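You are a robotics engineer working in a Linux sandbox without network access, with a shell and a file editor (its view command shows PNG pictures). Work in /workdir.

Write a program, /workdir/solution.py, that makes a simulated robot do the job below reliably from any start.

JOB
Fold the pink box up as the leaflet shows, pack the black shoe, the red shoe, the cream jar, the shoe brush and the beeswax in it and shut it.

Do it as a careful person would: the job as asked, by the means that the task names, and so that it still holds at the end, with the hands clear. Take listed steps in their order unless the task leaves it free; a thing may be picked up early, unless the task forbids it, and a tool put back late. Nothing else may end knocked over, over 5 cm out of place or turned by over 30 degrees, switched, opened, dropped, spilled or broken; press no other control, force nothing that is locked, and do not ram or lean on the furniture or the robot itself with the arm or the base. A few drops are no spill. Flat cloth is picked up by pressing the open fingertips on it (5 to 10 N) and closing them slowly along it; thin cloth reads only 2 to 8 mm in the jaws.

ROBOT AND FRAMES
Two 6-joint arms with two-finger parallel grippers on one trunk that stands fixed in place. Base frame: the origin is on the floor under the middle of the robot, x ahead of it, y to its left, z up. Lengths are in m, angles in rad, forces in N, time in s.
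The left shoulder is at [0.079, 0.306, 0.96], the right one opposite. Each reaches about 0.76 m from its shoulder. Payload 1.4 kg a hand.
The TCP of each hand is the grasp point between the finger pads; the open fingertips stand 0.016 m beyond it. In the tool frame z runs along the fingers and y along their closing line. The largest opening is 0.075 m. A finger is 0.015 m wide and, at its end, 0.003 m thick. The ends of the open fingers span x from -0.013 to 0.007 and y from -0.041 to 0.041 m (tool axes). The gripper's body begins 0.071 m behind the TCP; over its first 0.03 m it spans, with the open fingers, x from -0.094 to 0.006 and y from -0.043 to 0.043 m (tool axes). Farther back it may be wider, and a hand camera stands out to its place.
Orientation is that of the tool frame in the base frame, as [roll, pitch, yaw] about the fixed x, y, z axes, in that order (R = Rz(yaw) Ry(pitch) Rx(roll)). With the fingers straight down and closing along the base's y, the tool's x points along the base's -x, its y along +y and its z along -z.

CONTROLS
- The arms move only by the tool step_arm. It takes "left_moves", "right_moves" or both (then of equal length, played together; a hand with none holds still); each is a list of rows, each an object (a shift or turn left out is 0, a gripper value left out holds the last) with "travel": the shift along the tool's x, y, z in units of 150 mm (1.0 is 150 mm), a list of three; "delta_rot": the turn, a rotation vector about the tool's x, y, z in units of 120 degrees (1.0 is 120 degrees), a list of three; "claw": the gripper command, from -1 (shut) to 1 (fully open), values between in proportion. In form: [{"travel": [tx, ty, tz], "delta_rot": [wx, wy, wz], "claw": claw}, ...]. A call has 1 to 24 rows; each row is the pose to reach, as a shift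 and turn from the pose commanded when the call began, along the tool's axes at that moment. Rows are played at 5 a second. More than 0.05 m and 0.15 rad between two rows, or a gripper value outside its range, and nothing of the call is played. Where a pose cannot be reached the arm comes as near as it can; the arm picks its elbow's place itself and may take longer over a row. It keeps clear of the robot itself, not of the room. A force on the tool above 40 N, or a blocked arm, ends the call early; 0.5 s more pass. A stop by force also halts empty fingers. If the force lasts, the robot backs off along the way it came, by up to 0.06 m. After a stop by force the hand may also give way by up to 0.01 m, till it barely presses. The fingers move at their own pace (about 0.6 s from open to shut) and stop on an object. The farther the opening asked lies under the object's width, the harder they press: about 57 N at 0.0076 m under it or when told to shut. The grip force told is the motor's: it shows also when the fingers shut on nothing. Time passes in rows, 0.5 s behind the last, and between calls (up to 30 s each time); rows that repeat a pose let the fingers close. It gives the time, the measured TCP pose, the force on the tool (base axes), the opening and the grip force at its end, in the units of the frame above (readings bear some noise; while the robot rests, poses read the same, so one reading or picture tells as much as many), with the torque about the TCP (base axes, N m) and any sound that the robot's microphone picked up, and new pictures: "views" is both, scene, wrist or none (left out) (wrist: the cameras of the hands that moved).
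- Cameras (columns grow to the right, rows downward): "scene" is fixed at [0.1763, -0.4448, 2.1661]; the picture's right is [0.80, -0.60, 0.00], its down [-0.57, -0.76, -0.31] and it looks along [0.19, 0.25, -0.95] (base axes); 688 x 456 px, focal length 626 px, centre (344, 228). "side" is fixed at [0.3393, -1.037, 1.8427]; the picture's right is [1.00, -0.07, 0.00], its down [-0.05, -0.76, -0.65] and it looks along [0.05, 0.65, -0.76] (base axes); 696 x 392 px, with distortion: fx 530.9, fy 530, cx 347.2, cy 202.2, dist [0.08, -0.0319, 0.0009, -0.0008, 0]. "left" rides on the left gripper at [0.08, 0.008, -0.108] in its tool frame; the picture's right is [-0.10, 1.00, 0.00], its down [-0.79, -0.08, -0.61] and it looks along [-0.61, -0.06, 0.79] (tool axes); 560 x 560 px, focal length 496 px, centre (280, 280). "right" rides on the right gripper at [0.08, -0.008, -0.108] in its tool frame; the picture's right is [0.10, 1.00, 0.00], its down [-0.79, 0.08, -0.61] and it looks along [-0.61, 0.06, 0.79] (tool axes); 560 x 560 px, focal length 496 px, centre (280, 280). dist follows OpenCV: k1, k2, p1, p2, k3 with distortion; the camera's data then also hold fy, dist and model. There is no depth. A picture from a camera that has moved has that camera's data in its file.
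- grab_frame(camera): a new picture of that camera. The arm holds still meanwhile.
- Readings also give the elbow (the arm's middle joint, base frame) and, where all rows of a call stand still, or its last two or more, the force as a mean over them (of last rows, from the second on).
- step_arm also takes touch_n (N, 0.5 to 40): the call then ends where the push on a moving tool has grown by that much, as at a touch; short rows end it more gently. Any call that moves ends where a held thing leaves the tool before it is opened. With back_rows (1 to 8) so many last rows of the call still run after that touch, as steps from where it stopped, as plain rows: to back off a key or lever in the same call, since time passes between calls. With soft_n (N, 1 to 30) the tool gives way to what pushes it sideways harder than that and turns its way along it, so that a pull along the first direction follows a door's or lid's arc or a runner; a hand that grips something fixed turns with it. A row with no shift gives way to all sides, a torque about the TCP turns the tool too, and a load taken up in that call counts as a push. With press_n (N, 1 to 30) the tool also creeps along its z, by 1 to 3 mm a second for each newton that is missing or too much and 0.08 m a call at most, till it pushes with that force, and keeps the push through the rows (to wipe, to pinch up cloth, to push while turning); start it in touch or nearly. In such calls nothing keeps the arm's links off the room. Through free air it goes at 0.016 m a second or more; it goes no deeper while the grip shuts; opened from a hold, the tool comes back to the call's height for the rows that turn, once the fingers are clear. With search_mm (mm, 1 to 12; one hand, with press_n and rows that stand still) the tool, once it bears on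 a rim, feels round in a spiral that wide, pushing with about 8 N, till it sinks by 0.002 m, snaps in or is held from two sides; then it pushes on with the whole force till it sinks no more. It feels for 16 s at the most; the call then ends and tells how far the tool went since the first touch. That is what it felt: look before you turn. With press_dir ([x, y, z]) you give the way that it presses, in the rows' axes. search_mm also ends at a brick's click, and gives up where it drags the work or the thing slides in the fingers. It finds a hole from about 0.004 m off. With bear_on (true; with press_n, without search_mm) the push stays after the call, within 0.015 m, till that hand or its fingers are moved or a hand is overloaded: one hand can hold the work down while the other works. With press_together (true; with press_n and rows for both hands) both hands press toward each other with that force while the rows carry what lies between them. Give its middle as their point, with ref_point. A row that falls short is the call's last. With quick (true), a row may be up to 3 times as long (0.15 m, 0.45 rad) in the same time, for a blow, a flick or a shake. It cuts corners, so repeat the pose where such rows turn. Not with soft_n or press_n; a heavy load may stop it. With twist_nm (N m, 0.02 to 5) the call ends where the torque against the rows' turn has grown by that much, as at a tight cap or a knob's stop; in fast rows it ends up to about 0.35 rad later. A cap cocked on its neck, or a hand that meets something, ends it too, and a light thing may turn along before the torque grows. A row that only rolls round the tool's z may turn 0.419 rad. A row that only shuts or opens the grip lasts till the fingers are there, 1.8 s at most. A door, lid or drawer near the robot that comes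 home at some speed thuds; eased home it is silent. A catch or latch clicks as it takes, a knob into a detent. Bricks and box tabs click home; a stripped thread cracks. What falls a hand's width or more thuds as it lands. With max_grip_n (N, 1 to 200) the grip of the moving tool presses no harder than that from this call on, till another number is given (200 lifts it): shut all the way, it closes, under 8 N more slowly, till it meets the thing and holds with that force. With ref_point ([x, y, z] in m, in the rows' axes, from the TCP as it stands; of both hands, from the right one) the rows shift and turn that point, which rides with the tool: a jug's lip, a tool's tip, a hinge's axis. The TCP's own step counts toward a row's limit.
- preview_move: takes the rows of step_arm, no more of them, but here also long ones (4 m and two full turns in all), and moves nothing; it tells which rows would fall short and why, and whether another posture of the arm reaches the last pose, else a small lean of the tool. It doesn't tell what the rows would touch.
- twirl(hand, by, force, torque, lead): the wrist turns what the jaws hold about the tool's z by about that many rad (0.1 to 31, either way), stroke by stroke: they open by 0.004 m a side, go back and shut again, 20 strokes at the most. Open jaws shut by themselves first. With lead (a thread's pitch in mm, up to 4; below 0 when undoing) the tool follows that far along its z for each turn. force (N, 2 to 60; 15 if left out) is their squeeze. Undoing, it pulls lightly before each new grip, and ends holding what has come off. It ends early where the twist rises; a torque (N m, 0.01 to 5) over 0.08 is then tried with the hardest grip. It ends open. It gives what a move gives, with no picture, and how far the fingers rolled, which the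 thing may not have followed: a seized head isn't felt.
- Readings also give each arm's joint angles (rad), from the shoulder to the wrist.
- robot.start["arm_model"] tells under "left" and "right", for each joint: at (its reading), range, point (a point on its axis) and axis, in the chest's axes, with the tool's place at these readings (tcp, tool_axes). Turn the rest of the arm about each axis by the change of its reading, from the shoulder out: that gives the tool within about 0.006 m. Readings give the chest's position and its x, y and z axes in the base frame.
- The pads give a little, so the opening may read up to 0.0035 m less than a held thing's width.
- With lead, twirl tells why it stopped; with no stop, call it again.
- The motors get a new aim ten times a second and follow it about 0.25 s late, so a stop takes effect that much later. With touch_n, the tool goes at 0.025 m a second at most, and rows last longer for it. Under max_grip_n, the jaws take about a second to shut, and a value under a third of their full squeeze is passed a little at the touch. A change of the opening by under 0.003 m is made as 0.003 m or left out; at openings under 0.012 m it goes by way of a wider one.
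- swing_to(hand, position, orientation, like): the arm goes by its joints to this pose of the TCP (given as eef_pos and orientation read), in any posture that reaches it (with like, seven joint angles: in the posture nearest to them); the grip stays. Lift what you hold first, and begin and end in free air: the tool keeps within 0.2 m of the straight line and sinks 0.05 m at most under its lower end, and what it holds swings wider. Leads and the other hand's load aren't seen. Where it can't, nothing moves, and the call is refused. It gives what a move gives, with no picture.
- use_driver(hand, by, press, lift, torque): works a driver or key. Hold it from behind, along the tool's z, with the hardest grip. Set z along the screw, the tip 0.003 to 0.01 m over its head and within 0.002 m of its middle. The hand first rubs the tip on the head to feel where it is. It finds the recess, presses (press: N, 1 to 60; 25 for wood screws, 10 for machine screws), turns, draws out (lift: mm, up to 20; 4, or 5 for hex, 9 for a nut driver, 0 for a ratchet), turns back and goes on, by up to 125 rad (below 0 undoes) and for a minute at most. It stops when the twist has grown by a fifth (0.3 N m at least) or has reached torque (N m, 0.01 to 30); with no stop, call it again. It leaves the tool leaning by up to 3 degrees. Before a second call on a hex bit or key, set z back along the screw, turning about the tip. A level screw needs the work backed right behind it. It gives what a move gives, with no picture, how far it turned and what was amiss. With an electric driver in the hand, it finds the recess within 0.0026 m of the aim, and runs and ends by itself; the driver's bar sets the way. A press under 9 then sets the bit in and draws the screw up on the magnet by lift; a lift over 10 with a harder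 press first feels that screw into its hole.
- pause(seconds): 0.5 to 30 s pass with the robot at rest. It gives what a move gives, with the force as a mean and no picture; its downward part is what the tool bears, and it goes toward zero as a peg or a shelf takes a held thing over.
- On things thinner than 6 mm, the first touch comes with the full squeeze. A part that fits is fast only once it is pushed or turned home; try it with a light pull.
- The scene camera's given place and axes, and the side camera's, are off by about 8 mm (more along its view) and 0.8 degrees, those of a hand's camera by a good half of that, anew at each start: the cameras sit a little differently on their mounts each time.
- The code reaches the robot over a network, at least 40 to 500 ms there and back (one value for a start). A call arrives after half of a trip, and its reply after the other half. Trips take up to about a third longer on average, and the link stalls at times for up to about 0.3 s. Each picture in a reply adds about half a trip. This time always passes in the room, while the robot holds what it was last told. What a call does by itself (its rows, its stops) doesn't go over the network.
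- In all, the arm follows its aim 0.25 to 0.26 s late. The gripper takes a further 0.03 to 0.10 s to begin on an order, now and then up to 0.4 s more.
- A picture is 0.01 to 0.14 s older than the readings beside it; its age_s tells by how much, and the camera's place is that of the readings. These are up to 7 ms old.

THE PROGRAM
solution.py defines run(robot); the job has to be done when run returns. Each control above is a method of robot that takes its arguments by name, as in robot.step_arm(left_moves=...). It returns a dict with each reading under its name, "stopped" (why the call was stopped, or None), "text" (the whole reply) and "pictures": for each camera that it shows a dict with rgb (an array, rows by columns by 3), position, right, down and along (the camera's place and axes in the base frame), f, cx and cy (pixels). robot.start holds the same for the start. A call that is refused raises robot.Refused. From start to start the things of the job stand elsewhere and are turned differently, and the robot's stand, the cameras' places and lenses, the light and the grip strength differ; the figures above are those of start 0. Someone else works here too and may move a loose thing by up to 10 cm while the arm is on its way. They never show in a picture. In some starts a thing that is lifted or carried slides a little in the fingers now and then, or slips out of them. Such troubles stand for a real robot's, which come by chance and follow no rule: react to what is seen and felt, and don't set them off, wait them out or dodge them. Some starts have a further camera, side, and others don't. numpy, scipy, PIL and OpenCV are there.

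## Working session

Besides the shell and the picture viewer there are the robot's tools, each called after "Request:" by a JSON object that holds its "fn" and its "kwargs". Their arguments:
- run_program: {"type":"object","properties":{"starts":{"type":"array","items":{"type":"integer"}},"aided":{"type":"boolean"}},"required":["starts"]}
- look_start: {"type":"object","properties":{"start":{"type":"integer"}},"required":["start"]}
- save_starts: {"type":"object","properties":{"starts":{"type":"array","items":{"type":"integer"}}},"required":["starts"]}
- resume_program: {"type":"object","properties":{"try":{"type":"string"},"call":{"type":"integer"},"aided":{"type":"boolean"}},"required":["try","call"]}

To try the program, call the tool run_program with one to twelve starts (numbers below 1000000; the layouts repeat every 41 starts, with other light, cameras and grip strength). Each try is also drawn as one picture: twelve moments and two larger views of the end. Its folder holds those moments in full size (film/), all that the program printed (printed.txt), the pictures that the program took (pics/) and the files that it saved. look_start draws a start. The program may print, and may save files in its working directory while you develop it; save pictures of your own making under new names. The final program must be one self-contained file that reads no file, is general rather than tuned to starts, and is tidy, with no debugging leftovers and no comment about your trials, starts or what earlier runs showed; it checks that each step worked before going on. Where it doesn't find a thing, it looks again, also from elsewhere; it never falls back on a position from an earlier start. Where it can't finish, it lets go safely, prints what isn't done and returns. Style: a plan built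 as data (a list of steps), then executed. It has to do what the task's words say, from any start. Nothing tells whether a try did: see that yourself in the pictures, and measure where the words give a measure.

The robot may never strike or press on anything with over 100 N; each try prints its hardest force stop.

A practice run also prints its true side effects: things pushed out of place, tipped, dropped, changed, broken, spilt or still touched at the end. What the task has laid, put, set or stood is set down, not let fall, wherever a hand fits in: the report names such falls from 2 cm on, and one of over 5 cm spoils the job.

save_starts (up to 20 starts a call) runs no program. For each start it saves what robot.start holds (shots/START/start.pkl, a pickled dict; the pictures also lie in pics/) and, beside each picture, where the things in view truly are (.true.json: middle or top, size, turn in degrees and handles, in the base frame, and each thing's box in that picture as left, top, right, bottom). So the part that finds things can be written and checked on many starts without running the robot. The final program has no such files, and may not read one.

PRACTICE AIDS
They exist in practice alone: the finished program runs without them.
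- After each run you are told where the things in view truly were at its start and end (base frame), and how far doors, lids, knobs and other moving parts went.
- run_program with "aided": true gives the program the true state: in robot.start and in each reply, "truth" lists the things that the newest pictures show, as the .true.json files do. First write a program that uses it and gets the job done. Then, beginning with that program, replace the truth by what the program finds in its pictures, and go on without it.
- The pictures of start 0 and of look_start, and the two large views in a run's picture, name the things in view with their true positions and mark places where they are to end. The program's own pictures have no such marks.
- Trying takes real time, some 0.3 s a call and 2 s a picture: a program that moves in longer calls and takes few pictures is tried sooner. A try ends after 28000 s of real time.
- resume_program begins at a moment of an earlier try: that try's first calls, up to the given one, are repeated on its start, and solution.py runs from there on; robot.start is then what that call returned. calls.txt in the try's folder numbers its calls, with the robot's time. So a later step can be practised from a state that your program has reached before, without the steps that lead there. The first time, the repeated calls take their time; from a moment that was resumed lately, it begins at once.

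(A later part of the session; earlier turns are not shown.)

```bash
cd /workdir; ls -la --time-style=full-iso runs/072_start18 runs/072_start18/pics | cut -c30-; head -c 1500 shots/18/pics/000_scene.true.json
```

```text
4096 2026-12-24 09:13:57.075277877 +0000 .
4096 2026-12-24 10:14:39.011451985 +0000 ..
5830 1970-01-01 00:00:00.000000000 +0000 calls.txt
8909 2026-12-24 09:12:17.271886091 +0000 ck_B.pkl
9016 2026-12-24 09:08:38.127654501 +0000 ck_carried.pkl
4096 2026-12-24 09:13:57.039277876 +0000 film
5997 1970-01-01 00:00:00.000000000 +0000 film.png
4096 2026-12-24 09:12:21.411069719 +0000 pics
3147 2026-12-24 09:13:23.547276274 +0000 printed.txt
9008 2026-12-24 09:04:11.876268256 +0000 solution.py
8997 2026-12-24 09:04:17.897483419 +0000 view_062.pkl
8942 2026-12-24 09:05:41.327216728 +0000 view_100.pkl
9202 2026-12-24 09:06:16.121742546 +0000 view_113.pkl
8875 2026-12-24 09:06:21.536546295 +0000 view_115.pkl
8926 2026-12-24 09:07:21.452252426 +0000 view_148.pkl
9296 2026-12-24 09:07:55.505894860 +0000 view_160.pkl
8969 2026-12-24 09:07:57.899837197 +0000 view_162.pkl
9214 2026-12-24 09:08:15.686696042 +0000 view_170.pkl
8948 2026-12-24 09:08:19.672468231 +0000 view_172.pkl
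9245 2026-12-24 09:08:38.055262626 +0000 view_180.pkl
8980 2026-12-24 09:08:44.858701131 +0000 view_182.pkl
9214 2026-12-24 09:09:30.774612531 +0000 view_197.pkl
9000 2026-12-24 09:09:36.807721411 +0000 view_199.pkl
9217 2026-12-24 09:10:26.345929809 +0000 view_217.pkl
8918 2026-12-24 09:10:31.208388714 +0000 view_219.pkl
9359 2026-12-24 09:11:23.163539774 +0000 view_235.pkl
8932 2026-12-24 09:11:28.232802037 +0000 view_237.pkl
9214 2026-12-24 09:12:17.210178379 +0000 view_253.pkl
8949 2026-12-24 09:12:21.454607804 +0000 view_255.pkl



96 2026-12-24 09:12:21.411069719 +0000 .
96 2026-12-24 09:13:57.075277877 +0000 ..
96 1970-01-01 00:00:00.000000000 +0000 083_scene.json
10 1970-01-01 00:00:00.000000000 +0000 083_scene.png
97 1970-01-01 00:00:00.000000000 +0000 085_right.json
35 1970-01-01 00:00:00.000000000 +0000 085_right.png
98 1970-01-01 00:00:00.000000000 +0000 131_left.json
93 1970-01-01 00:00:00.000000000 +0000 131_left.png
97 1970-01-01 00:00:00.000000000 +0000 146_scene.json
11 1970-01-01 00:00:00.000000000 +0000 146_scene.png
98 1970-01-01 00:00:00.000000000 +0000 148_left.json
59 1970-01-01 00:00:00.000000000 +0000 148_left.png
00 1970-01-01 00:00:00.000000000 +0000 185_left.json
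31 1970-01-01 00:00:00.000000000 +0000 185_left.png
97 1970-01-01 00:00:00.000000000 +0000 199_scene.json
81 1970-01-01 00:00:00.000000000 +0000 199_scene.png
98 1970-01-01 00:00:00.000000000 +0000 201_left.json
84 1970-01-01 00:00:00.000000000 +0000 201_left.png
97 1970-01-01 00:00:00.000000000 +0000 210_scene.json
29 1970-01-01 00:00:00.000000000 +0000 210_scene.png
99 1970-01-01 00:00:00.000000000 +0000 212_left.json
42 1970-01-01 00:00:00.000000000 +0000 212_left.png
97 1970-01-01 00:00:00.000000000 +0000 221_scene.json
76 1970-01-01 00:00:00.000000000 +0000 221_scene.png
96 1970-01-01 00:00:00.000000000 +0000 223_right.json
55 1970-01-01 00:00:00.000000000 +0000 223_right.png
97 1970-01-01 00:00:00.000000000 +0000 240_scene.json
31 1970-01-01 00:00:00.000000000 +0000 240_scene.png
98 1970-01-01 00:00:00.000000000 +0000 242_right.json
03 1970-01-01 00:00:00.000000000 +0000 242_right.png
97 1970-01-01 00:00:00.000000000 +0000 262_scene.json
52 1970-01-01 00:00:00.000000000 +0000 262_scene.png
98 1970-01-01 00:00:00.000000000 +0000 264_left.json
57 1970-01-01 00:00:00.000000000 +0000 264_left.png
97 1970-01-01 00:00:00.000000000 +0000 281_scene.json
61 1970-01-01 00:00:00.000000000 +0000 281_scene.png
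02 1970-01-01 00:00:00.000000000 +0000 283_left.json
48 1970-01-01 00:00:00.000000000 +0000 283_left.png
97 1970-01-01 00:00:00.000000000 +0000 300_scene.json
00 1970-01-01 00:00:00.000000000 +0000 300_scene.png
97 1970-01-01 00:00:00.000000000 +0000 302_right.json
51 1970-01-01 00:00:00.000000000 +0000 302_right.png
{"time_s": 0.0, "things": [{"name": "pink box", "centre": [0.369, -0.078, 0.741], "size": [0.243, 0.138, 0.003], "yaw": -2.0, "tilt": 0, "foot_top_z": [0.74, 0.743], "box": [298, 129, 430, 269]}, {"name": "black shoe", "centre": [0.467, 0.286, 0.755], "size": [0.045, 0.112, 0.03], "yaw": 96.0, "tilt": 0, "foot_top_z": [0.74, 0.77], "box": [145, 236, 190, 289]}, {"name": "pink box inside", "top": [0.369, -0.077, 0.743], "size": [0.216, 0.101], "yaw": -2.0}, {"name": "red shoe", "centre": [0.308, 0.339, 0.755], "size": [0.045, 0.112, 0.03], "yaw": -48.0, "tilt": 0, "foot_top_z": [0.74, 0.77], "box": [160, 337, 223, 367]}, {"name": "cream jar", "centre": [0.199, -0.373, 0.755], "size": [0.044, 0.044, 0.03], "yaw": 26.0, "tilt": 0, "foot_top_z": [0.74, 0.77], "box": [529, 164, 556, 191]}, {"name": "shoe brush", "centre": [0.521, -0.323, 0.753], "size": [0.026, 0.085, 0.026], "yaw": -135.0, "tilt": 0, "foot_top_z": [0.74, 0.766], "box": [412, 48, 422, 63]}, {"name": "beeswax", "centre": [0.433, -0.295, 0.751], "size": [0.05, 0.03, 0.022], "yaw": -139.0, "tilt": 0, "foot_top_z": [0.74, 0.762], "box": [423, 98, 446, 121]}, {"name": "pink box inner wall", "centre": [0.363, -0.215, 0.741], "handles": [[0.363, -0.227, 0.741]], "moves": "turns", "axis": [-1.0, 0.04, 0.0], "pivot": [0.364, -0.195, 0.741], "now": 0.0, "shut_open": [90.0, 0.0], "box": [380, 109, 466, 214]}, {"name": "pink box wall top", "centre": [0.364, -0.192, 0.741], "moves": "turns", "axis": [-1.0, 0.04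, 0.0], "pivot":
```

```bash
cd /workdir; cat > y7.py <<'EOF'
def run(robot):
    cell = begin(robot); w = cell.world
    park(cell); print(find_blank(cell), w.state[:3], truebox())
    items = {n: t for n, t in DEV.truth.items() if n in ('black shoe', 'red shoe', 'cream jar', 'shoe brush', 'beeswax')}
    for h in HANDS: print(h, calibrate(cell, h))
    scene(cell); checkpoint(cell, 'cal')
    for n in ('black shoe', 'red shoe', 'cream jar', 'shoe brush', 'beeswax'):
        if n not in DEV.truth: print('no', n); continue
        c = np.array(DEV.truth[n]['centre']) * 1000; h = 'left' if c[1] > 0 else 'right'; arm = cell.arms[h]
        for lean, roll in ((0, 0), (10, 30), (20, 0), (0, 90), (0, 180), (30, 0), (40, 0)):
            p = Pose(aimed(upright(h, c, lean, 0, roll), c, 240), OPEN)
            if Sweep(arm, [p]).room > 8:
                park(cell, OTHER[h]); arm.swing(p); cell.look(h); break
        else: print('unreachable', n, c)
    park(cell)
EOF
./mk.sh y7.py
```

```text
(no output)
```

Request:
{"fn": "run_program", "kwargs": {"starts": [21,32,11,13], "aided": true}}

```text
start 21: the program ran to its end; ended at 50 s after 44 calls; force stops 0; side effects: none; picture: runs/087_start21/film.png
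truly, at the start (base frame, m): pink box middle [0.353, -0.163, 0.741], turned -4.0 degrees; black shoe middle [0.452, 0.184, 0.755], turned 130.0 degrees; pink box inside top [0.353, -0.161, 0.743], turned -4.0 degrees; red shoe middle [0.195, 0.19, 0.755], turned 11.0 degrees; cream jar middle [0.241, -0.394, 0.755], turned 174.0 degrees; shoe brush middle [0.505, -0.409, 0.753], turned 174.0 degrees; beeswax middle [0.355, -0.457, 0.751], turned -112.0 degrees; orange last forepart middle [0.276, -0.595, 0.767], turned -90.0 degrees; red last forepart middle [0.277, -0.68, 0.767], turned -90.0 degrees; pink box left lid wing middle [0.233, 0.023, 0.741], turned to 0.0 degrees (shut 90.0, open 0.0); pink box left back ear middle [0.218, -0.064, 0.741], turned to 0.0 degrees (shut 90.0, open 0.0); pink box lid middle [0.365, 0.011, 0.741], turned to -0.0 degrees (shut 90.0, open 0.0); pink box back wall middle [0.359, -0.073, 0.741], turned to -0.0 degrees (shut 90.0, open 0.0); green last forepart middle [0.276, -0.765, 0.767], turned -90.0 degrees; pink box lid flap middle [0.37, 0.091, 0.741], turned to 0.0 degrees (shut 90.0, open 0.0); pink box left side middle [0.211, -0.153, 0.741], turned to 0.0 degrees (shut 90.0, open 0.0)
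truly, at the end (base frame, m): pink box middle [0.353, -0.163, 0.741], turned -4.0 degrees; black shoe middle [0.452, 0.184, 0.755], turned 130.0 degrees; pink box inside top [0.353, -0.161, 0.743], turned -4.0 degrees; red shoe middle [0.195, 0.19, 0.755], turned 11.0 degrees; cream jar middle [0.241, -0.394, 0.755], turned 174.0 degrees; shoe brush middle [0.505, -0.409, 0.753], turned 174.0 degrees; beeswax middle [0.355, -0.457, 0.751], turned -112.0 degrees; orange last forepart middle [0.276, -0.595, 0.767], turned -90.0 degrees; red last forepart middle [0.277, -0.68, 0.767], turned -90.0 degrees; green last forepart middle [0.276, -0.765, 0.767], turned -90.0 degrees; yellow last forepart middle [0.421, -0.68, 0.767], turned -90.0 degrees; blue last forepart middle [0.421, -0.765, 0.767], turned -90.0 degrees; pink box inner wall middle [0.344, -0.299, 0.741], turned to 0.0 degrees (shut 90.0, open 0.0); pink box left front ear middle [0.206, -0.244, 0.741], turned to 0.0 degrees (shut 90.0, open 0.0); pink box wall top middle [0.346, -0.276, 0.741], turned to -0.0 degrees (shut 90.0, open 0.0); pink box front wall middle [0.347, -0.252, 0.741], turned to -0.0 degrees (shut 90.0, open 0.0)
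truly, parts that move: pink box left lid wing turns from 90 (shut) to 0 (open) degrees: 0 at the start, 0 to 0 on the way, 0 at the end; pink box left back ear turns from 90 (shut) to 0 (open) degrees: 0 at the start, 0 to 0 on the way, 0 at the end; pink box lid turns from 90 (shut) to 0 (open) degrees: -0 at the start, -0 to -0 on the way, -0 at the end; pink box back wall turns from 90 (shut) to 0 (open) degrees: -0 at the start, -0 to -0 on the way, -0 at the end; pink box lid flap turns from 90 (shut) to 0 (open) degrees: 0 at the start, 0 to 0 on the way, 0 at the end; pink box left side turns from 90 (shut) to 0 (open) degrees: 0 at the start, 0 to 0 on the way, 0 at the end; pink box inner wall turns from 90 (shut) to 0 (open) degrees: 0 at the start, 0 to 0 on the way, 0 at the end; pink box wall top turns from 90 (shut) to 0 (open) degrees: -0 at the start, -0 to -0 on the way, -0 at the end
True [ 355.  -158.5   -3.3] 353 -163 z741 yaw-4 t0
left True
right True
scene 0.97 [ 356.1 -160.2   -3.6]  | 353 -163 z741 yaw-4 t0 
CHECKPOINT cal call 34 t40
unreachable red shoe [195. 190. 755.]

start 32: the program ran to its end; ended at 56 s after 46 calls; force stops 0; side effects: none; picture: runs/087_start32/film.png
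truly, at the start (base frame, m): pink box middle [0.353, -0.015, 0.741], turned 163.0 degrees; black shoe middle [0.44, 0.244, 0.755], turned -12.0 degrees; pink box inside top [0.352, -0.016, 0.743], turned 163.0 degrees; red shoe middle [0.286, 0.24, 0.755], turned 169.0 degrees; cream jar middle [0.412, -0.448, 0.755], turned -159.0 degrees; shoe brush middle [0.566, -0.409, 0.753], turned -4.0 degrees; beeswax middle [0.339, -0.354, 0.751], turned -8.0 degrees; red last forepart middle [0.327, -0.63, 0.767], turned -90.0 degrees; orange last forepart middle [0.326, -0.545, 0.767], turned -90.0 degrees; pink box right side middle [0.217, 0.026, 0.741], turned to 0.0 degrees (shut 90.0, open 0.0); pink box right front ear middle [0.243, 0.114, 0.741], turned to 0.0 degrees (shut 90.0, open 0.0); green last forepart middle [0.326, -0.715, 0.767], turned -90.0 degrees; pink box front wall middle [0.379, 0.071, 0.741], turned to -0.0 degrees (shut 90.0, open 0.0); pink box wall top middle [0.386, 0.094, 0.741], turned to -0.0 degrees (shut 90.0, open 0.0); pink box right back ear middle [0.192, -0.059, 0.741], turned to 0.0 degrees (shut 90.0, open 0.0); pink box inner wall middle [0.392, 0.117, 0.741], turned to -0.0 degrees (shut 90.0, open 0.0)
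truly, at the end (base frame, m): pink box middle [0.353, -0.015, 0.741], turned 163.0 degrees; black shoe middle [0.44, 0.244, 0.755], turned -12.0 degrees; pink box inside top [0.352, -0.016, 0.743], turned 163.0 degrees; red shoe middle [0.286, 0.24, 0.755], turned 169.0 degrees; cream jar middle [0.412, -0.448, 0.755], turned -159.0 degrees; shoe brush middle [0.566, -0.409, 0.753], turned -4.0 degrees; beeswax middle [0.339, -0.354, 0.751], turned -8.0 degrees; orange last forepart middle [0.326, -0.545, 0.767], turned -90.0 degrees; red last forepart middle [0.327, -0.63, 0.767], turned -90.0 degrees; green last forepart middle [0.326, -0.715, 0.767], turned -90.0 degrees; yellow last forepart middle [0.471, -0.63, 0.767], turned -90.0 degrees; blue last forepart middle [0.471, -0.715, 0.767], turned -90.0 degrees; pink box lid flap middle [0.28, -0.258, 0.741], turned to 0.0 degrees (shut 90.0, open 0.0)
truly, parts that move: pink box right side turns from 90 (shut) to 0 (open) degrees: 0 at the start, 0 to 0 on the way, 0 at the end; pink box right front ear turns from 90 (shut) to 0 (open) degrees: 0 at the start, 0 to 0 on the way, 0 at the end; pink box front wall turns from 90 (shut) to 0 (open) degrees: -0 at the start, -0 to -0 on the way, -0 at the end; pink box wall top turns from 90 (shut) to 0 (open) degrees: -0 at the start, -0 to -0 on the way, -0 at the end; pink box right back ear turns from 90 (shut) to 0 (open) degrees: 0 at the start, 0 to 0 on the way, 0 at the end; pink box inner wall turns from 90 (shut) to 0 (open) degrees: -0 at the start, -0 to -0 on the way, -0 at the end; pink box lid flap turns from 90 (shut) to 0 (open) degrees: 0 at the start, 0 to 0 on the way, 0 at the end; pink box left front ear turns from 90 (shut) to 0 (open)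 degrees: 0 at the start, 0 to 0 on the way, 0 at the end
True [357.  -17.6 163.9] 353 -15 z741 yaw163 t0
left True
right True
scene 0.97 [357.5 -15.8 163.8]  | 353 -15 z741 yaw163 t0 
CHECKPOINT cal call 34 t43

start 11: the program ran to its end; ended at 65 s after 46 calls; force stops 0; side effects: none; picture: runs/087_start11/film.png
truly, at the start (base frame, m): pink box middle [0.522, -0.094, 0.741], turned -23.0 degrees; black shoe middle [0.385, 0.218, 0.755], turned 162.0 degrees; pink box inside top [0.522, -0.093, 0.743], turned -23.0 degrees; red shoe middle [0.485, 0.268, 0.755], turned 19.0 degrees; cream jar middle [0.558, -0.346, 0.755], turned 175.0 degrees; shoe brush middle [0.573, -0.453, 0.753], turned -92.0 degrees; beeswax middle [0.363, -0.323, 0.751], turned 11.0 degrees; pink box left back ear middle [0.427, 0.044, 0.741], turned to 0.0 degrees (shut 90.0, open 0.0); pink box left side middle [0.391, -0.038, 0.741], turned to 0.0 degrees (shut 90.0, open 0.0); pink box left lid wing middle [0.471, 0.121, 0.741], turned to 0.0 degrees (shut 90.0, open 0.0); pink box left front ear middle [0.355, -0.122, 0.741], turned to 0.0 degrees (shut 90.0, open 0.0); orange last forepart middle [0.426, -0.545, 0.767], turned -90.0 degrees; pink box back wall middle [0.558, -0.012, 0.741], turned to -0.0 degrees (shut 90.0, open 0.0); red last forepart middle [0.427, -0.63, 0.767], turned -90.0 degrees; pink box lid middle [0.591, 0.066, 0.741], turned to -0.0 degrees (shut 90.0, open 0.0); pink box front wall middle [0.486, -0.177, 0.741], turned to -0.0 degrees (shut 90.0, open 0.0)
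truly, at the end (base frame, m): pink box middle [0.522, -0.094, 0.741], turned -23.0 degrees; black shoe middle [0.385, 0.218, 0.755], turned 162.0 degrees; pink box inside top [0.522, -0.093, 0.743], turned -23.0 degrees; red shoe middle [0.485, 0.268, 0.755], turned 19.0 degrees; cream jar middle [0.558, -0.346, 0.755], turned 175.0 degrees; shoe brush middle [0.573, -0.453, 0.753], turned -92.0 degrees; beeswax middle [0.363, -0.323, 0.751], turned 11.0 degrees; orange last forepart middle [0.426, -0.545, 0.767], turned -90.0 degrees; red last forepart middle [0.427, -0.63, 0.767], turned -90.0 degrees; green last forepart middle [0.426, -0.715, 0.767], turned -90.0 degrees; yellow last forepart middle [0.571, -0.63, 0.767], turned -90.0 degrees
truly, parts that move: pink box left back ear turns from 90 (shut) to 0 (open) degrees: 0 at the start, 0 to 0 on the way, 0 at the end; pink box left side turns from 90 (shut) to 0 (open) degrees: 0 at the start, 0 to 0 on the way, 0 at the end; pink box left lid wing turns from 90 (shut) to 0 (open) degrees: 0 at the start, 0 to 0 on the way, 0 at the end; pink box left front ear turns from 90 (shut) to 0 (open) degrees: 0 at the start, 0 to 0 on the way, 0 at the end; pink box back wall turns from 90 (shut) to 0 (open) degrees: -0 at the start, -0 to -0 on the way, -0 at the end; pink box lid turns from 90 (shut) to 0 (open) degrees: -0 at the start, -0 to -0 on the way, -0 at the end; pink box front wall turns from 90 (shut) to 0 (open) degrees: -0 at the start, -0 to -0 on the way, -0 at the end; pink box lid flap turns from 90 (shut) to 0 (open) degrees: 0 at the start, 0 to 0 on the way, 0 at the end
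True [519.4 -84.9 -22.7] 522 -94 z741 yaw-23 t0
left True
right True
scene 0.97 [533.6 -90.8 -23.4]  | 522 -94 z741 yaw-23 t0 
CHECKPOINT cal call 34 t50

start 13: the program ran to its end; ended at 49 s after 46 calls; force stops 0; side effects: none; picture: runs/087_start13/film.png
truly, at the start (base frame, m): pink box middle [0.389, -0.031, 0.741], turned 83.0 degrees; black shoe middle [0.304, 0.188, 0.755], turned -98.0 degrees; pink box inside top [0.387, -0.031, 0.743], turned 83.0 degrees; red shoe middle [0.495, 0.293, 0.755], turned -88.0 degrees; cream jar middle [0.281, -0.302, 0.755], turned 167.0 degrees; shoe brush middle [0.376, -0.294, 0.753], turned -69.0 degrees; beeswax middle [0.474, -0.319, 0.751], turned -65.0 degrees; orange last forepart middle [0.326, -0.495, 0.767], turned -90.0 degrees; pink box right lid wing middle [0.23, 0.123, 0.741], turned to 0.0 degrees (shut 90.0, open 0.0); pink box right back ear middle [0.319, 0.121, 0.741], turned to 0.0 degrees (shut 90.0, open 0.0); red last forepart middle [0.327, -0.58, 0.767], turned -90.0 degrees; pink box lid middle [0.216, -0.009, 0.741], turned to -0.0 degrees (shut 90.0, open 0.0); pink box back wall middle [0.3, -0.02, 0.741], turned to -0.0 degrees (shut 90.0, open 0.0); pink box right side middle [0.407, 0.11, 0.741], turned to 0.0 degrees (shut 90.0, open 0.0); pink box lid flap middle [0.136, 0.002, 0.741], turned to -0.0 degrees (shut 90.0, open 0.0); green last forepart middle [0.326, -0.665, 0.767], turned -90.0 degrees
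truly, at the end (base frame, m): pink box middle [0.389, -0.031, 0.741], turned 83.0 degrees; black shoe middle [0.304, 0.188, 0.755], turned -98.0 degrees; pink box inside top [0.387, -0.031, 0.743], turned 83.0 degrees; red shoe middle [0.495, 0.293, 0.755], turned -88.0 degrees; cream jar middle [0.281, -0.302, 0.755], turned 167.0 degrees; shoe brush middle [0.376, -0.294, 0.753], turned -69.0 degrees; beeswax middle [0.474, -0.319, 0.751], turned -65.0 degrees; red last forepart middle [0.327, -0.58, 0.767], turned -90.0 degrees; orange last forepart middle [0.326, -0.495, 0.767], turned -90.0 degrees; green last forepart middle [0.326, -0.665, 0.767], turned -90.0 degrees; yellow last forepart middle [0.471, -0.58, 0.767], turned -90.0 degrees; blue last forepart middle [0.471, -0.665, 0.767], turned -90.0 degrees
truly, parts that move: pink box right lid wing turns from 90 (shut) to 0 (open) degrees: 0 at the start, 0 to 0 on the way, 0 at the end; pink box right back ear turns from 90 (shut) to 0 (open) degrees: 0 at the start, 0 to 0 on the way, 0 at the end; pink box lid turns from 90 (shut) to 0 (open) degrees: -0 at the start, -0 to -0 on the way, -0 at the end; pink box back wall turns from 90 (shut) to 0 (open) degrees: -0 at the start, -0 to -0 on the way, -0 at the end; pink box right side turns from 90 (shut) to 0 (open) degrees: 0 at the start, 0 to 0 on the way, 0 at the end; pink box lid flap turns from 90 (shut) to 0 (open) degrees: -0 at the start, -0 to -0 on the way, -0 at the end; pink box left back ear turns from 90 (shut) to 0 (open) degrees: 0 at the start, 0 to 0 on the way, 0 at the end; pink box left side turns from 90 (shut) to 0 (open) degrees: 0 at the start, 0 to 0 on the way, 0 at the end
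True [374.3 -19.7  82.8] 389 -31 z741 yaw83 t0
left True
right True
scene 0.95 [374.4 -29.5  82.4]  | 389 -31 z741 yaw83 t0 
CHECKPOINT cal call 34 t38
```

```bash
cd /workdir; for r in $(ls -d runs/* | tail -4); do echo $r $(stat -c '%w %y' $r | cut -c12-19,47-55) $(tail -1 $r/calls.txt | cut -c1-60); done
```

```text
runs/087_start11 10:24:48 10:26:18 46 65.1 s swing_to
runs/087_start13 10:24:48 10:26:07 46 48.5 s swing_to
runs/087_start21 10:24:50 10:26:06 44 50.0 s swing_to
runs/087_start32 10:24:55 10:26:15 46 55.8 s swing_to
```

```bash
cd /workdir; cp -r src old/src7
cat > src/a_geom.py <<'EOF'
"""Fold the pink box from its flat blank, pack five things into it and shut it.

Lengths are in mm and poses are 4x4 matrices. Angles are in degrees, but for joint angles (rad).
The geometry works on whole arrays of poses at once.
"""
import copy
import functools
import itertools
import re

import cv2
import numpy as np
from scipy.ndimage import map_coordinates
from scipy.spatial import cKDTree
from scipy.spatial.transform import Rotation

HANDS = ("left", "right")
OTHER = {"left": "right", "right": "left"}
SIDE = {"left": 1, "right": -1}
TABLE = 740.0


class Stuck(Exception):
    """A step cannot be finished."""


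# ---------------------------------------------------------------- poses

def sin(degrees):
    return np.sin(np.radians(degrees))


def cos(degrees):
    return np.cos(np.radians(degrees))


def bearing(x, y):
    return np.degrees(np.arctan2(y, x))


def wrap(degrees, period=360.0):
    return (degrees + period / 2) % period - period / 2


def length(vectors):
    return np.linalg.norm(vectors, axis=-1)


def unit(vectors):
    return vectors / (length(vectors)[..., None] + 1e-12)


def shift(x=0.0, y=0.0, z=0.0):
    pose = np.zeros(np.broadcast(x, y, z).shape + (1, 1)) + np.eye(4)
    pose[..., 0, 3], pose[..., 1, 3], pose[..., 2, 3] = x, y, z
    return pose


def _about(i, j, degrees):
    pose = np.zeros(np.shape(degrees) + (1, 1)) + np.eye(4)
    pose[..., i, i] = pose[..., j, j] = cos(degrees)
    pose[..., j, i] = sin(degrees)
    pose[..., i, j] = -pose[..., j, i]
    return pose


def rx(degrees):
    return _about(1, 2, degrees)


def ry(degrees):
    return _about(2, 0, degrees)


def rz(degrees):
    return _about(0, 1, degrees)


def pose_of(axes, position=(0, 0, 0)):
    pose = shift(*position)
    pose[:3, :3] = axes
    return pose


def nudge(six):
    """The pose of a shift (mm) and a rotation vector (degrees)."""
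    return pose_of(cv2.Rodrigues(np.radians(six[3:6]))[0], six[:3])


def inverse(pose):
    result = pose.copy()
    result[..., :3, :3] = pose[..., :3, :3].swapaxes(-1, -2)
    result[..., :3, 3:] = -result[..., :3, :3] @ pose[..., :3, 3:]
    return result


def apply(pose, points):
    offset = pose[..., :3, 3]
    return np.asarray(points, float) @ pose[..., :3, :3].swapaxes(-1, -2) + (offset if np.ndim(points) == 1 else offset[..., None, :])


def turn_of(pose):
    return Rotation.from_matrix(pose[:3, :3]).as_rotvec(degrees=True)


def blend(a, b, share):
    step = inverse(a) @ b
    return a @ nudge(np.r_[step[:3, 3], turn_of(step)] * share)


def grid(*axes):
    return np.array(list(itertools.product(*axes)), float)


# ---------------------------------------------------------------- kinematics

DOWN = ry(180)                      # fingers straight down, closing along y
TIP = 16.0                          # the fingertips' place along the tool's z
OPEN = 75.0
UPPER_ARM, FOREARM, FOREARM_DROP, WRIST = 264.0, 245.0, 60.0, 74.0
LOWER_ARM, ELBOW_ZERO = np.hypot(FOREARM, FOREARM_DROP), 90 - bearing(FOREARM, FOREARM_DROP)
FOOT = {hand: shift(60, 300 * SIDE[hand], 960) for hand in HANDS}
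LINK_STEPS = (shift(), shift(20), shift(z=UPPER_ARM), shift(FOREARM, 0, FOREARM_DROP), shift(WRIST), shift())
FLANGE = ry(90) @ shift(44.0, 0, 166.4)
AXES = (2, 1, 1, 1, 2, 0)
LOW = np.array([-2.58, -1.536, -1.536, -1.536, -1.536, -2.059])
HIGH = np.array([2.58, 2.059, 1.483, 1.536, 1.536, 2.059])
STIFFNESS = np.array([80e3, 80e3, 80e3, 10e3, 10e3, 10e3])      # N mm / rad
FLEX = np.array([0.5, 0.5, 1.0, 15.0, 15.0, 15.0]) * 1e-6       # rad / N mm, unseen by the motors
LOAD_FLEX = 0.4 * FLEX
FRICTION = np.array([0.004, 0.0045, 0.004, 0.005, 0.005, 0.005])  # rad by which a joint trails
LINK_WEIGHTS = ((1, (0, 0, 132), 12.8), (2, (122, 0, 30), 9.8), (3, (0, 0, 0), 4.4),
                (4, (0, 0, 0), 3.9), (6, (-30, 0, -100), 7.4))


def links(hand, q):
    """The frames of the six joints and of the tool."""
    frames, frame = [], FOOT[hand]
    for step, axis, angle in zip(LINK_STEPS, AXES, np.moveaxis(np.degrees(q), -1, 0)):
        frame = frame @ step @ (rx, ry, rz)[axis](angle)
        frames.append(frame)
    return frames + [frame @ FLANGE]


def forward(hand, q):
    return links(hand, q)[6]


def solve(hand, pose):
    """The joint angles for a tool pose."""
    wrist = inverse(FOOT[hand]) @ pose @ inverse(FLANGE)
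    x, y, z = np.moveaxis(wrist[..., :3, 3], -1, 0)
    swivel = bearing(x, y)
    axes = rz(-swivel) @ wrist
    pitch, yaw = bearing(axes[..., 0, 0], -axes[..., 2, 0]), np.degrees(np.arcsin(np.clip(axes[..., 1, 0], -1, 1)))
    rest = rz(-yaw) @ ry(-pitch) @ axes
    out, up = np.hypot(x, y) - 20 - WRIST * cos(pitch), z + WRIST * sin(pitch)
    bend = np.degrees(np.arccos(np.clip((out ** 2 + up ** 2 - UPPER_ARM ** 2 - LOWER_ARM ** 2) / (2 * UPPER_ARM * LOWER_ARM), -1, 1)))
    shoulder, elbow = bearing(up, out) - bearing(UPPER_ARM + LOWER_ARM * cos(bend), LOWER_ARM * sin(bend)), bend - ELBOW_ZERO
    return np.radians(np.stack([swivel, shoulder, elbow, wrap(pitch - shoulder - elbow), yaw,
                                bearing(rest[..., 1, 1], rest[..., 2, 1])], -1))


def slack(q):
    """How far joint angles lie inside the arm's limits, in mm or in hundredths of a radian; below 0 is out of reach."""
    bend = np.maximum(np.degrees(q[..., 2]) + ELBOW_ZERO, 0)
    span = np.hypot(UPPER_ARM + LOWER_ARM * cos(bend), LOWER_ARM * sin(bend))
    return np.minimum(100 * np.minimum(q - LOW, HIGH - q).min(-1), UPPER_ARM + LOWER_ARM - 4 - span)


def torques(frames, point, force):
    """The joint torques with which the arm exerts a force at a point."""
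    origins = np.stack([frame[..., :3, 3] for frame in frames[:6]], -2)
    axes = np.stack([frame[..., :3, axis] for frame, axis in zip(frames, AXES)], -2)
    return (np.cross(point[..., None, :] - origins, np.asarray(force)[..., None, :]) * axes).sum(-1)


def sag(frames):
    """How far the links bend beyond the motors under their own weight."""
    return FLEX * sum(torques(frames, apply(frames[link], centre), (0, 0, -weight)) * (np.arange(6) <= link)
                      for link, centre, weight in LINK_WEIGHTS)


# The arm as balls (centre and radius), link by link. The jaws' balls are counted from the pad.
JAW_BALLS = np.array([(7, 1, 9, 0), (-15, 19, -19, 0), (-65, 32, -50, 0), (16, 9, -53, 2)])
LINK_BALLS = {6: np.array([(-93, 50, -69, 1), (-93, -50, -69, 1), (-59, 50, -92, 0), (-59, -50, -92, 0), (-12, 48, -81, 0),
                           (-12, -48, -81, 0), (-103, 0, -84, 2), (-28, 0, -133, 26), (-40, 0, -165, 28), (-54, 0, -153, 30),
                           (10, 0, -118, 0), (47, 0, -128, 2), (87, 0, -125, 9)]),
              4: np.array([(-4, 0, -16, 33)]),
              3: np.array([(10, 0, 0, 52), (78, 0, 60, 37), (57, 0, 59, 36), (-5, 29, 7, 26), (-5, -29, 7, 26), (72, 0, 38, 34)]),
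              2: np.array([(212, 0, 52, 43), (175, 0, 53, 36), (143, 0, 75, 41), (100, 0, 59, 33), (25, 0, 68, 80), (-4, 0, 2, 62)])}
RADII = np.concatenate([JAW_BALLS, JAW_BALLS, *LINK_BALLS.values()])[:, 3].astype(np.float32)
BEHIND_HAND = slice(2 * len(JAW_BALLS) + len(LINK_BALLS[6]), None)
BEAM = np.array([(-100, -430, 782), (166, 430, 870)])           # it carries the arms


def balls(frames, gap):
    jaw = JAW_BALLS[:, :3] + np.multiply.outer(gap, [(0, 0.5, 0)])
    return np.concatenate([apply(frames[6], jaw), apply(frames[6], jaw * (1, -1, 1))]
                          + [apply(frames[link], group[:, :3]) for link, group in LINK_BALLS.items()], -2).astype(np.float32)


def beam_distance(points):
    return length(np.maximum(np.maximum(BEAM[0] - points, points - BEAM[1]), 0))


# The hand more finely: a finger's far edge and thickness along the tool's z, and the blocks behind the fingers.
FINGER_Z, FINGER_EDGE, FINGER_BACK = (-40, -31, -12, TIP), (-94, -45, -27, -6.3), (24, 15.4, 7.5, 2.7)
BLOCKS = np.array([((-94, -45, -90), (7, 45, -62)), ((-76, -32, -200), (-12, 32, -85)), ((0, -20, -138), (98, 20, -104))])


def hand_clearance(tool, gap, points):
    """How far the hand is from the nearest of the points."""
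    if not len(points):
        return np.full(np.shape(gap), np.inf)
    x, y, z = np.moveaxis(apply(inverse(tool), points).astype(np.float32), -1, 0)
    aside = abs(y) - np.asarray(gap)[..., None] / 2
    parts = [(0.75 * (np.interp(z, FINGER_Z, FINGER_EDGE) - x), x - 6.6, -aside, aside - np.interp(z, FINGER_Z, FINGER_BACK), z - TIP, -70 - z)]
    parts += [(low[0] - x, x - high[0], abs(y) - high[1], low[2] - z, z - high[2]) for low, high in BLOCKS.astype(np.float32)]
    return np.min([functools.reduce(np.maximum, sides).min(-1) for sides in parts], 0)


def hand_bottom(tool, gap):
    """The height of the hand's lowest point, its fingers aside."""
    up = tool[..., 2, :3]
    knuckles = np.minimum(-94 * up[..., 0], 6.6 * up[..., 0]) - abs(up[..., 1]) * (gap / 2 + 24) - 40 * up[..., 2]
    blocks = (BLOCKS * up[..., None, None, :]).min(-2).sum(-1).min(-1)
    return tool[..., 2, 3] + np.minimum(knuckles, blocks)


EOF
python3 - <<'EOF'
import re
p='/workdir/src/c_arm.py'; s=open(p).read()
s=s.replace('''        return Pose(blend(self.tool, other.tool, share), gap, self.force + (other.force - self.force) * share, at)
''','''        return Pose(blend(self.tool, other.tool, share), gap, self.force + (other.force - self.force) * share, at)

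    def moved(self, frame):
        return Pose(frame @ self.tool, self.gap, self.force @ frame[:3, :3].T, self.at)

    def point(self, tool=None):
        return apply(self.tool if tool is None else tool, self.at[..., None, :])[..., 0, :]

    def __getitem__(self, index):
        return Pose(self.tool[index], self.gap[index], self.force[index], self.at[index])


def stack(poses):
    """Many poses as one that holds arrays."""
    return Pose(*(np.array([getattr(pose, name) for pose in poses], float) for name in ("tool", "gap", "force", "at")))
''')
s=s.replace('''        self.goal = Pose(self.tool(), self.gap())
        self.command = self.joints()
        self.aim = self.joints()
        self.trail = np.zeros(6)
        self.trim = np.zeros(6)
''','''        self.goal = Pose(np.eye(4), self.gap())
        self.resume()
''')
s=s.replace("return solve(self.hand, self.read_pose())[0]","return solve(self.hand, self.read_pose())")
s=s.replace('''        load = self.load(q, self.goal) if hasattr(self, "goal") else 0
        return q + sag(self.hand, q) - LOAD_FLEX * load
''','''        frames = links(self.hand, q)
        return q + sag(frames) - LOAD_FLEX * torques(frames, self.goal.point(frames[6]), self.goal.force)
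''')
s=s.replace('''    def load(self, q, pose):
        frames = links(self.hand, q)
        return torques(frames, apply(frames[6], pose.at), pose.force)

''','')
s=s.replace('''        point = apply(frames[6], self.goal.at)
        give = np.array([torques(frames, point, axis) for axis in np.eye(3)]).T / STIFFNESS[:, None]
''','''        give = (torques(frames, self.goal.point(frames[6]), np.eye(3)) / STIFFNESS).T
''')
s=s.replace('''        q, margin = solve(self.hand, inverse(self.cell.world.stand(self.hand)) @ pose.tool)
        load = self.load(q, pose)
        expected = q - self.cell.world.offsets(self.hand) - sag(self.hand, q) + LOAD_FLEX * load
        command = expected + load / STIFFNESS
        return expected, command, min(margin, solve(self.hand, forward(self.hand, command))[1])
''','''        q = solve(self.hand, inverse(self.cell.world.stand(self.hand)) @ pose.tool)
        frames = links(self.hand, q)
        load = torques(frames, pose.point(frames[6]), pose.force)
        expected = q - self.cell.world.offsets(self.hand) - sag(frames) + LOAD_FLEX * load
        command = expected + load / STIFFNESS
        return expected, command, np.minimum(slack(q), slack(command))
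''')
open(p,'w').write(s)
p='/workdir/src/d_see.py'; s=open(p).read()
s=s.replace('''        foot = shift(60, 300 * SIDE[hand], 960)
        return foot @ nudge(np.r_[(self.state if state is None else state)[self.STAND[hand]], 0]) @ inverse(foot)''','''        return FOOT[hand] @ nudge(np.r_[(self.state if state is None else state)[self.STAND[hand]], 0]) @ inverse(FOOT[hand])''')
open(p,'w').write(s)
EOF
python3 - <<'EOF'
import numpy as np,time
A={};B={}
exec(open('/workdir/old/src7/a_geom.py').read(),A); exec(open('/workdir/src/a_geom.py').read(),B)
r=np.random.default_rng(0); q=r.uniform(-1,1,(500,6)); 
F=B['forward']('left',q); print(abs(F-np.array([A['forward']('left',x) for x in q])).max())
print(abs(B['solve']('left',F)-np.array([A['solve']('left',x)[0] for x in F])).max(), abs(B['slack'](B['solve']('left',F))-100*np.array([A['solve']('left',x)[1] for x in F])).max())
print(abs(B['sag'](B['links']('left',q))-np.array([A['sag']('left',x) for x in q])).max())
g=r.uniform(0,75,500); print(abs(B['balls'](B['links']('left',q),g)-np.array([A['balls']('left',x,y) for x,y in zip(q,g)])).max(), abs(A['RADII']-B['RADII']).max())
P=r.uniform(0,1200,(400,3)); t=time.time(); c=B['hand_clearance'](F,g,P); print(time.time()-t, abs(c-np.array([A['hand_clearance'](x,y,P) for x,y in zip(F,g)])).max())
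print(abs(B['hand_bottom'](F,g)-740-np.array([A['hand_height'](x,y) for x,y in zip(F,g)])).max())
t=time.time(); [B['forward']('left',x) for x in q]; print((time.time()-t)/500); t=time.time(); B['forward']('left',q); print((time.time()-t)/500)
EOF
```

```text
0.0
4.193867475521529e-14 4.689582056016661e-13
3.469446951953614e-18
6.101566350480425e-05 0.0
0.023677825927734375 2.7229898819314258e-05
2.2737367544323206e-13
6.331443786621094e-05
1.2564659118652343e-06
```

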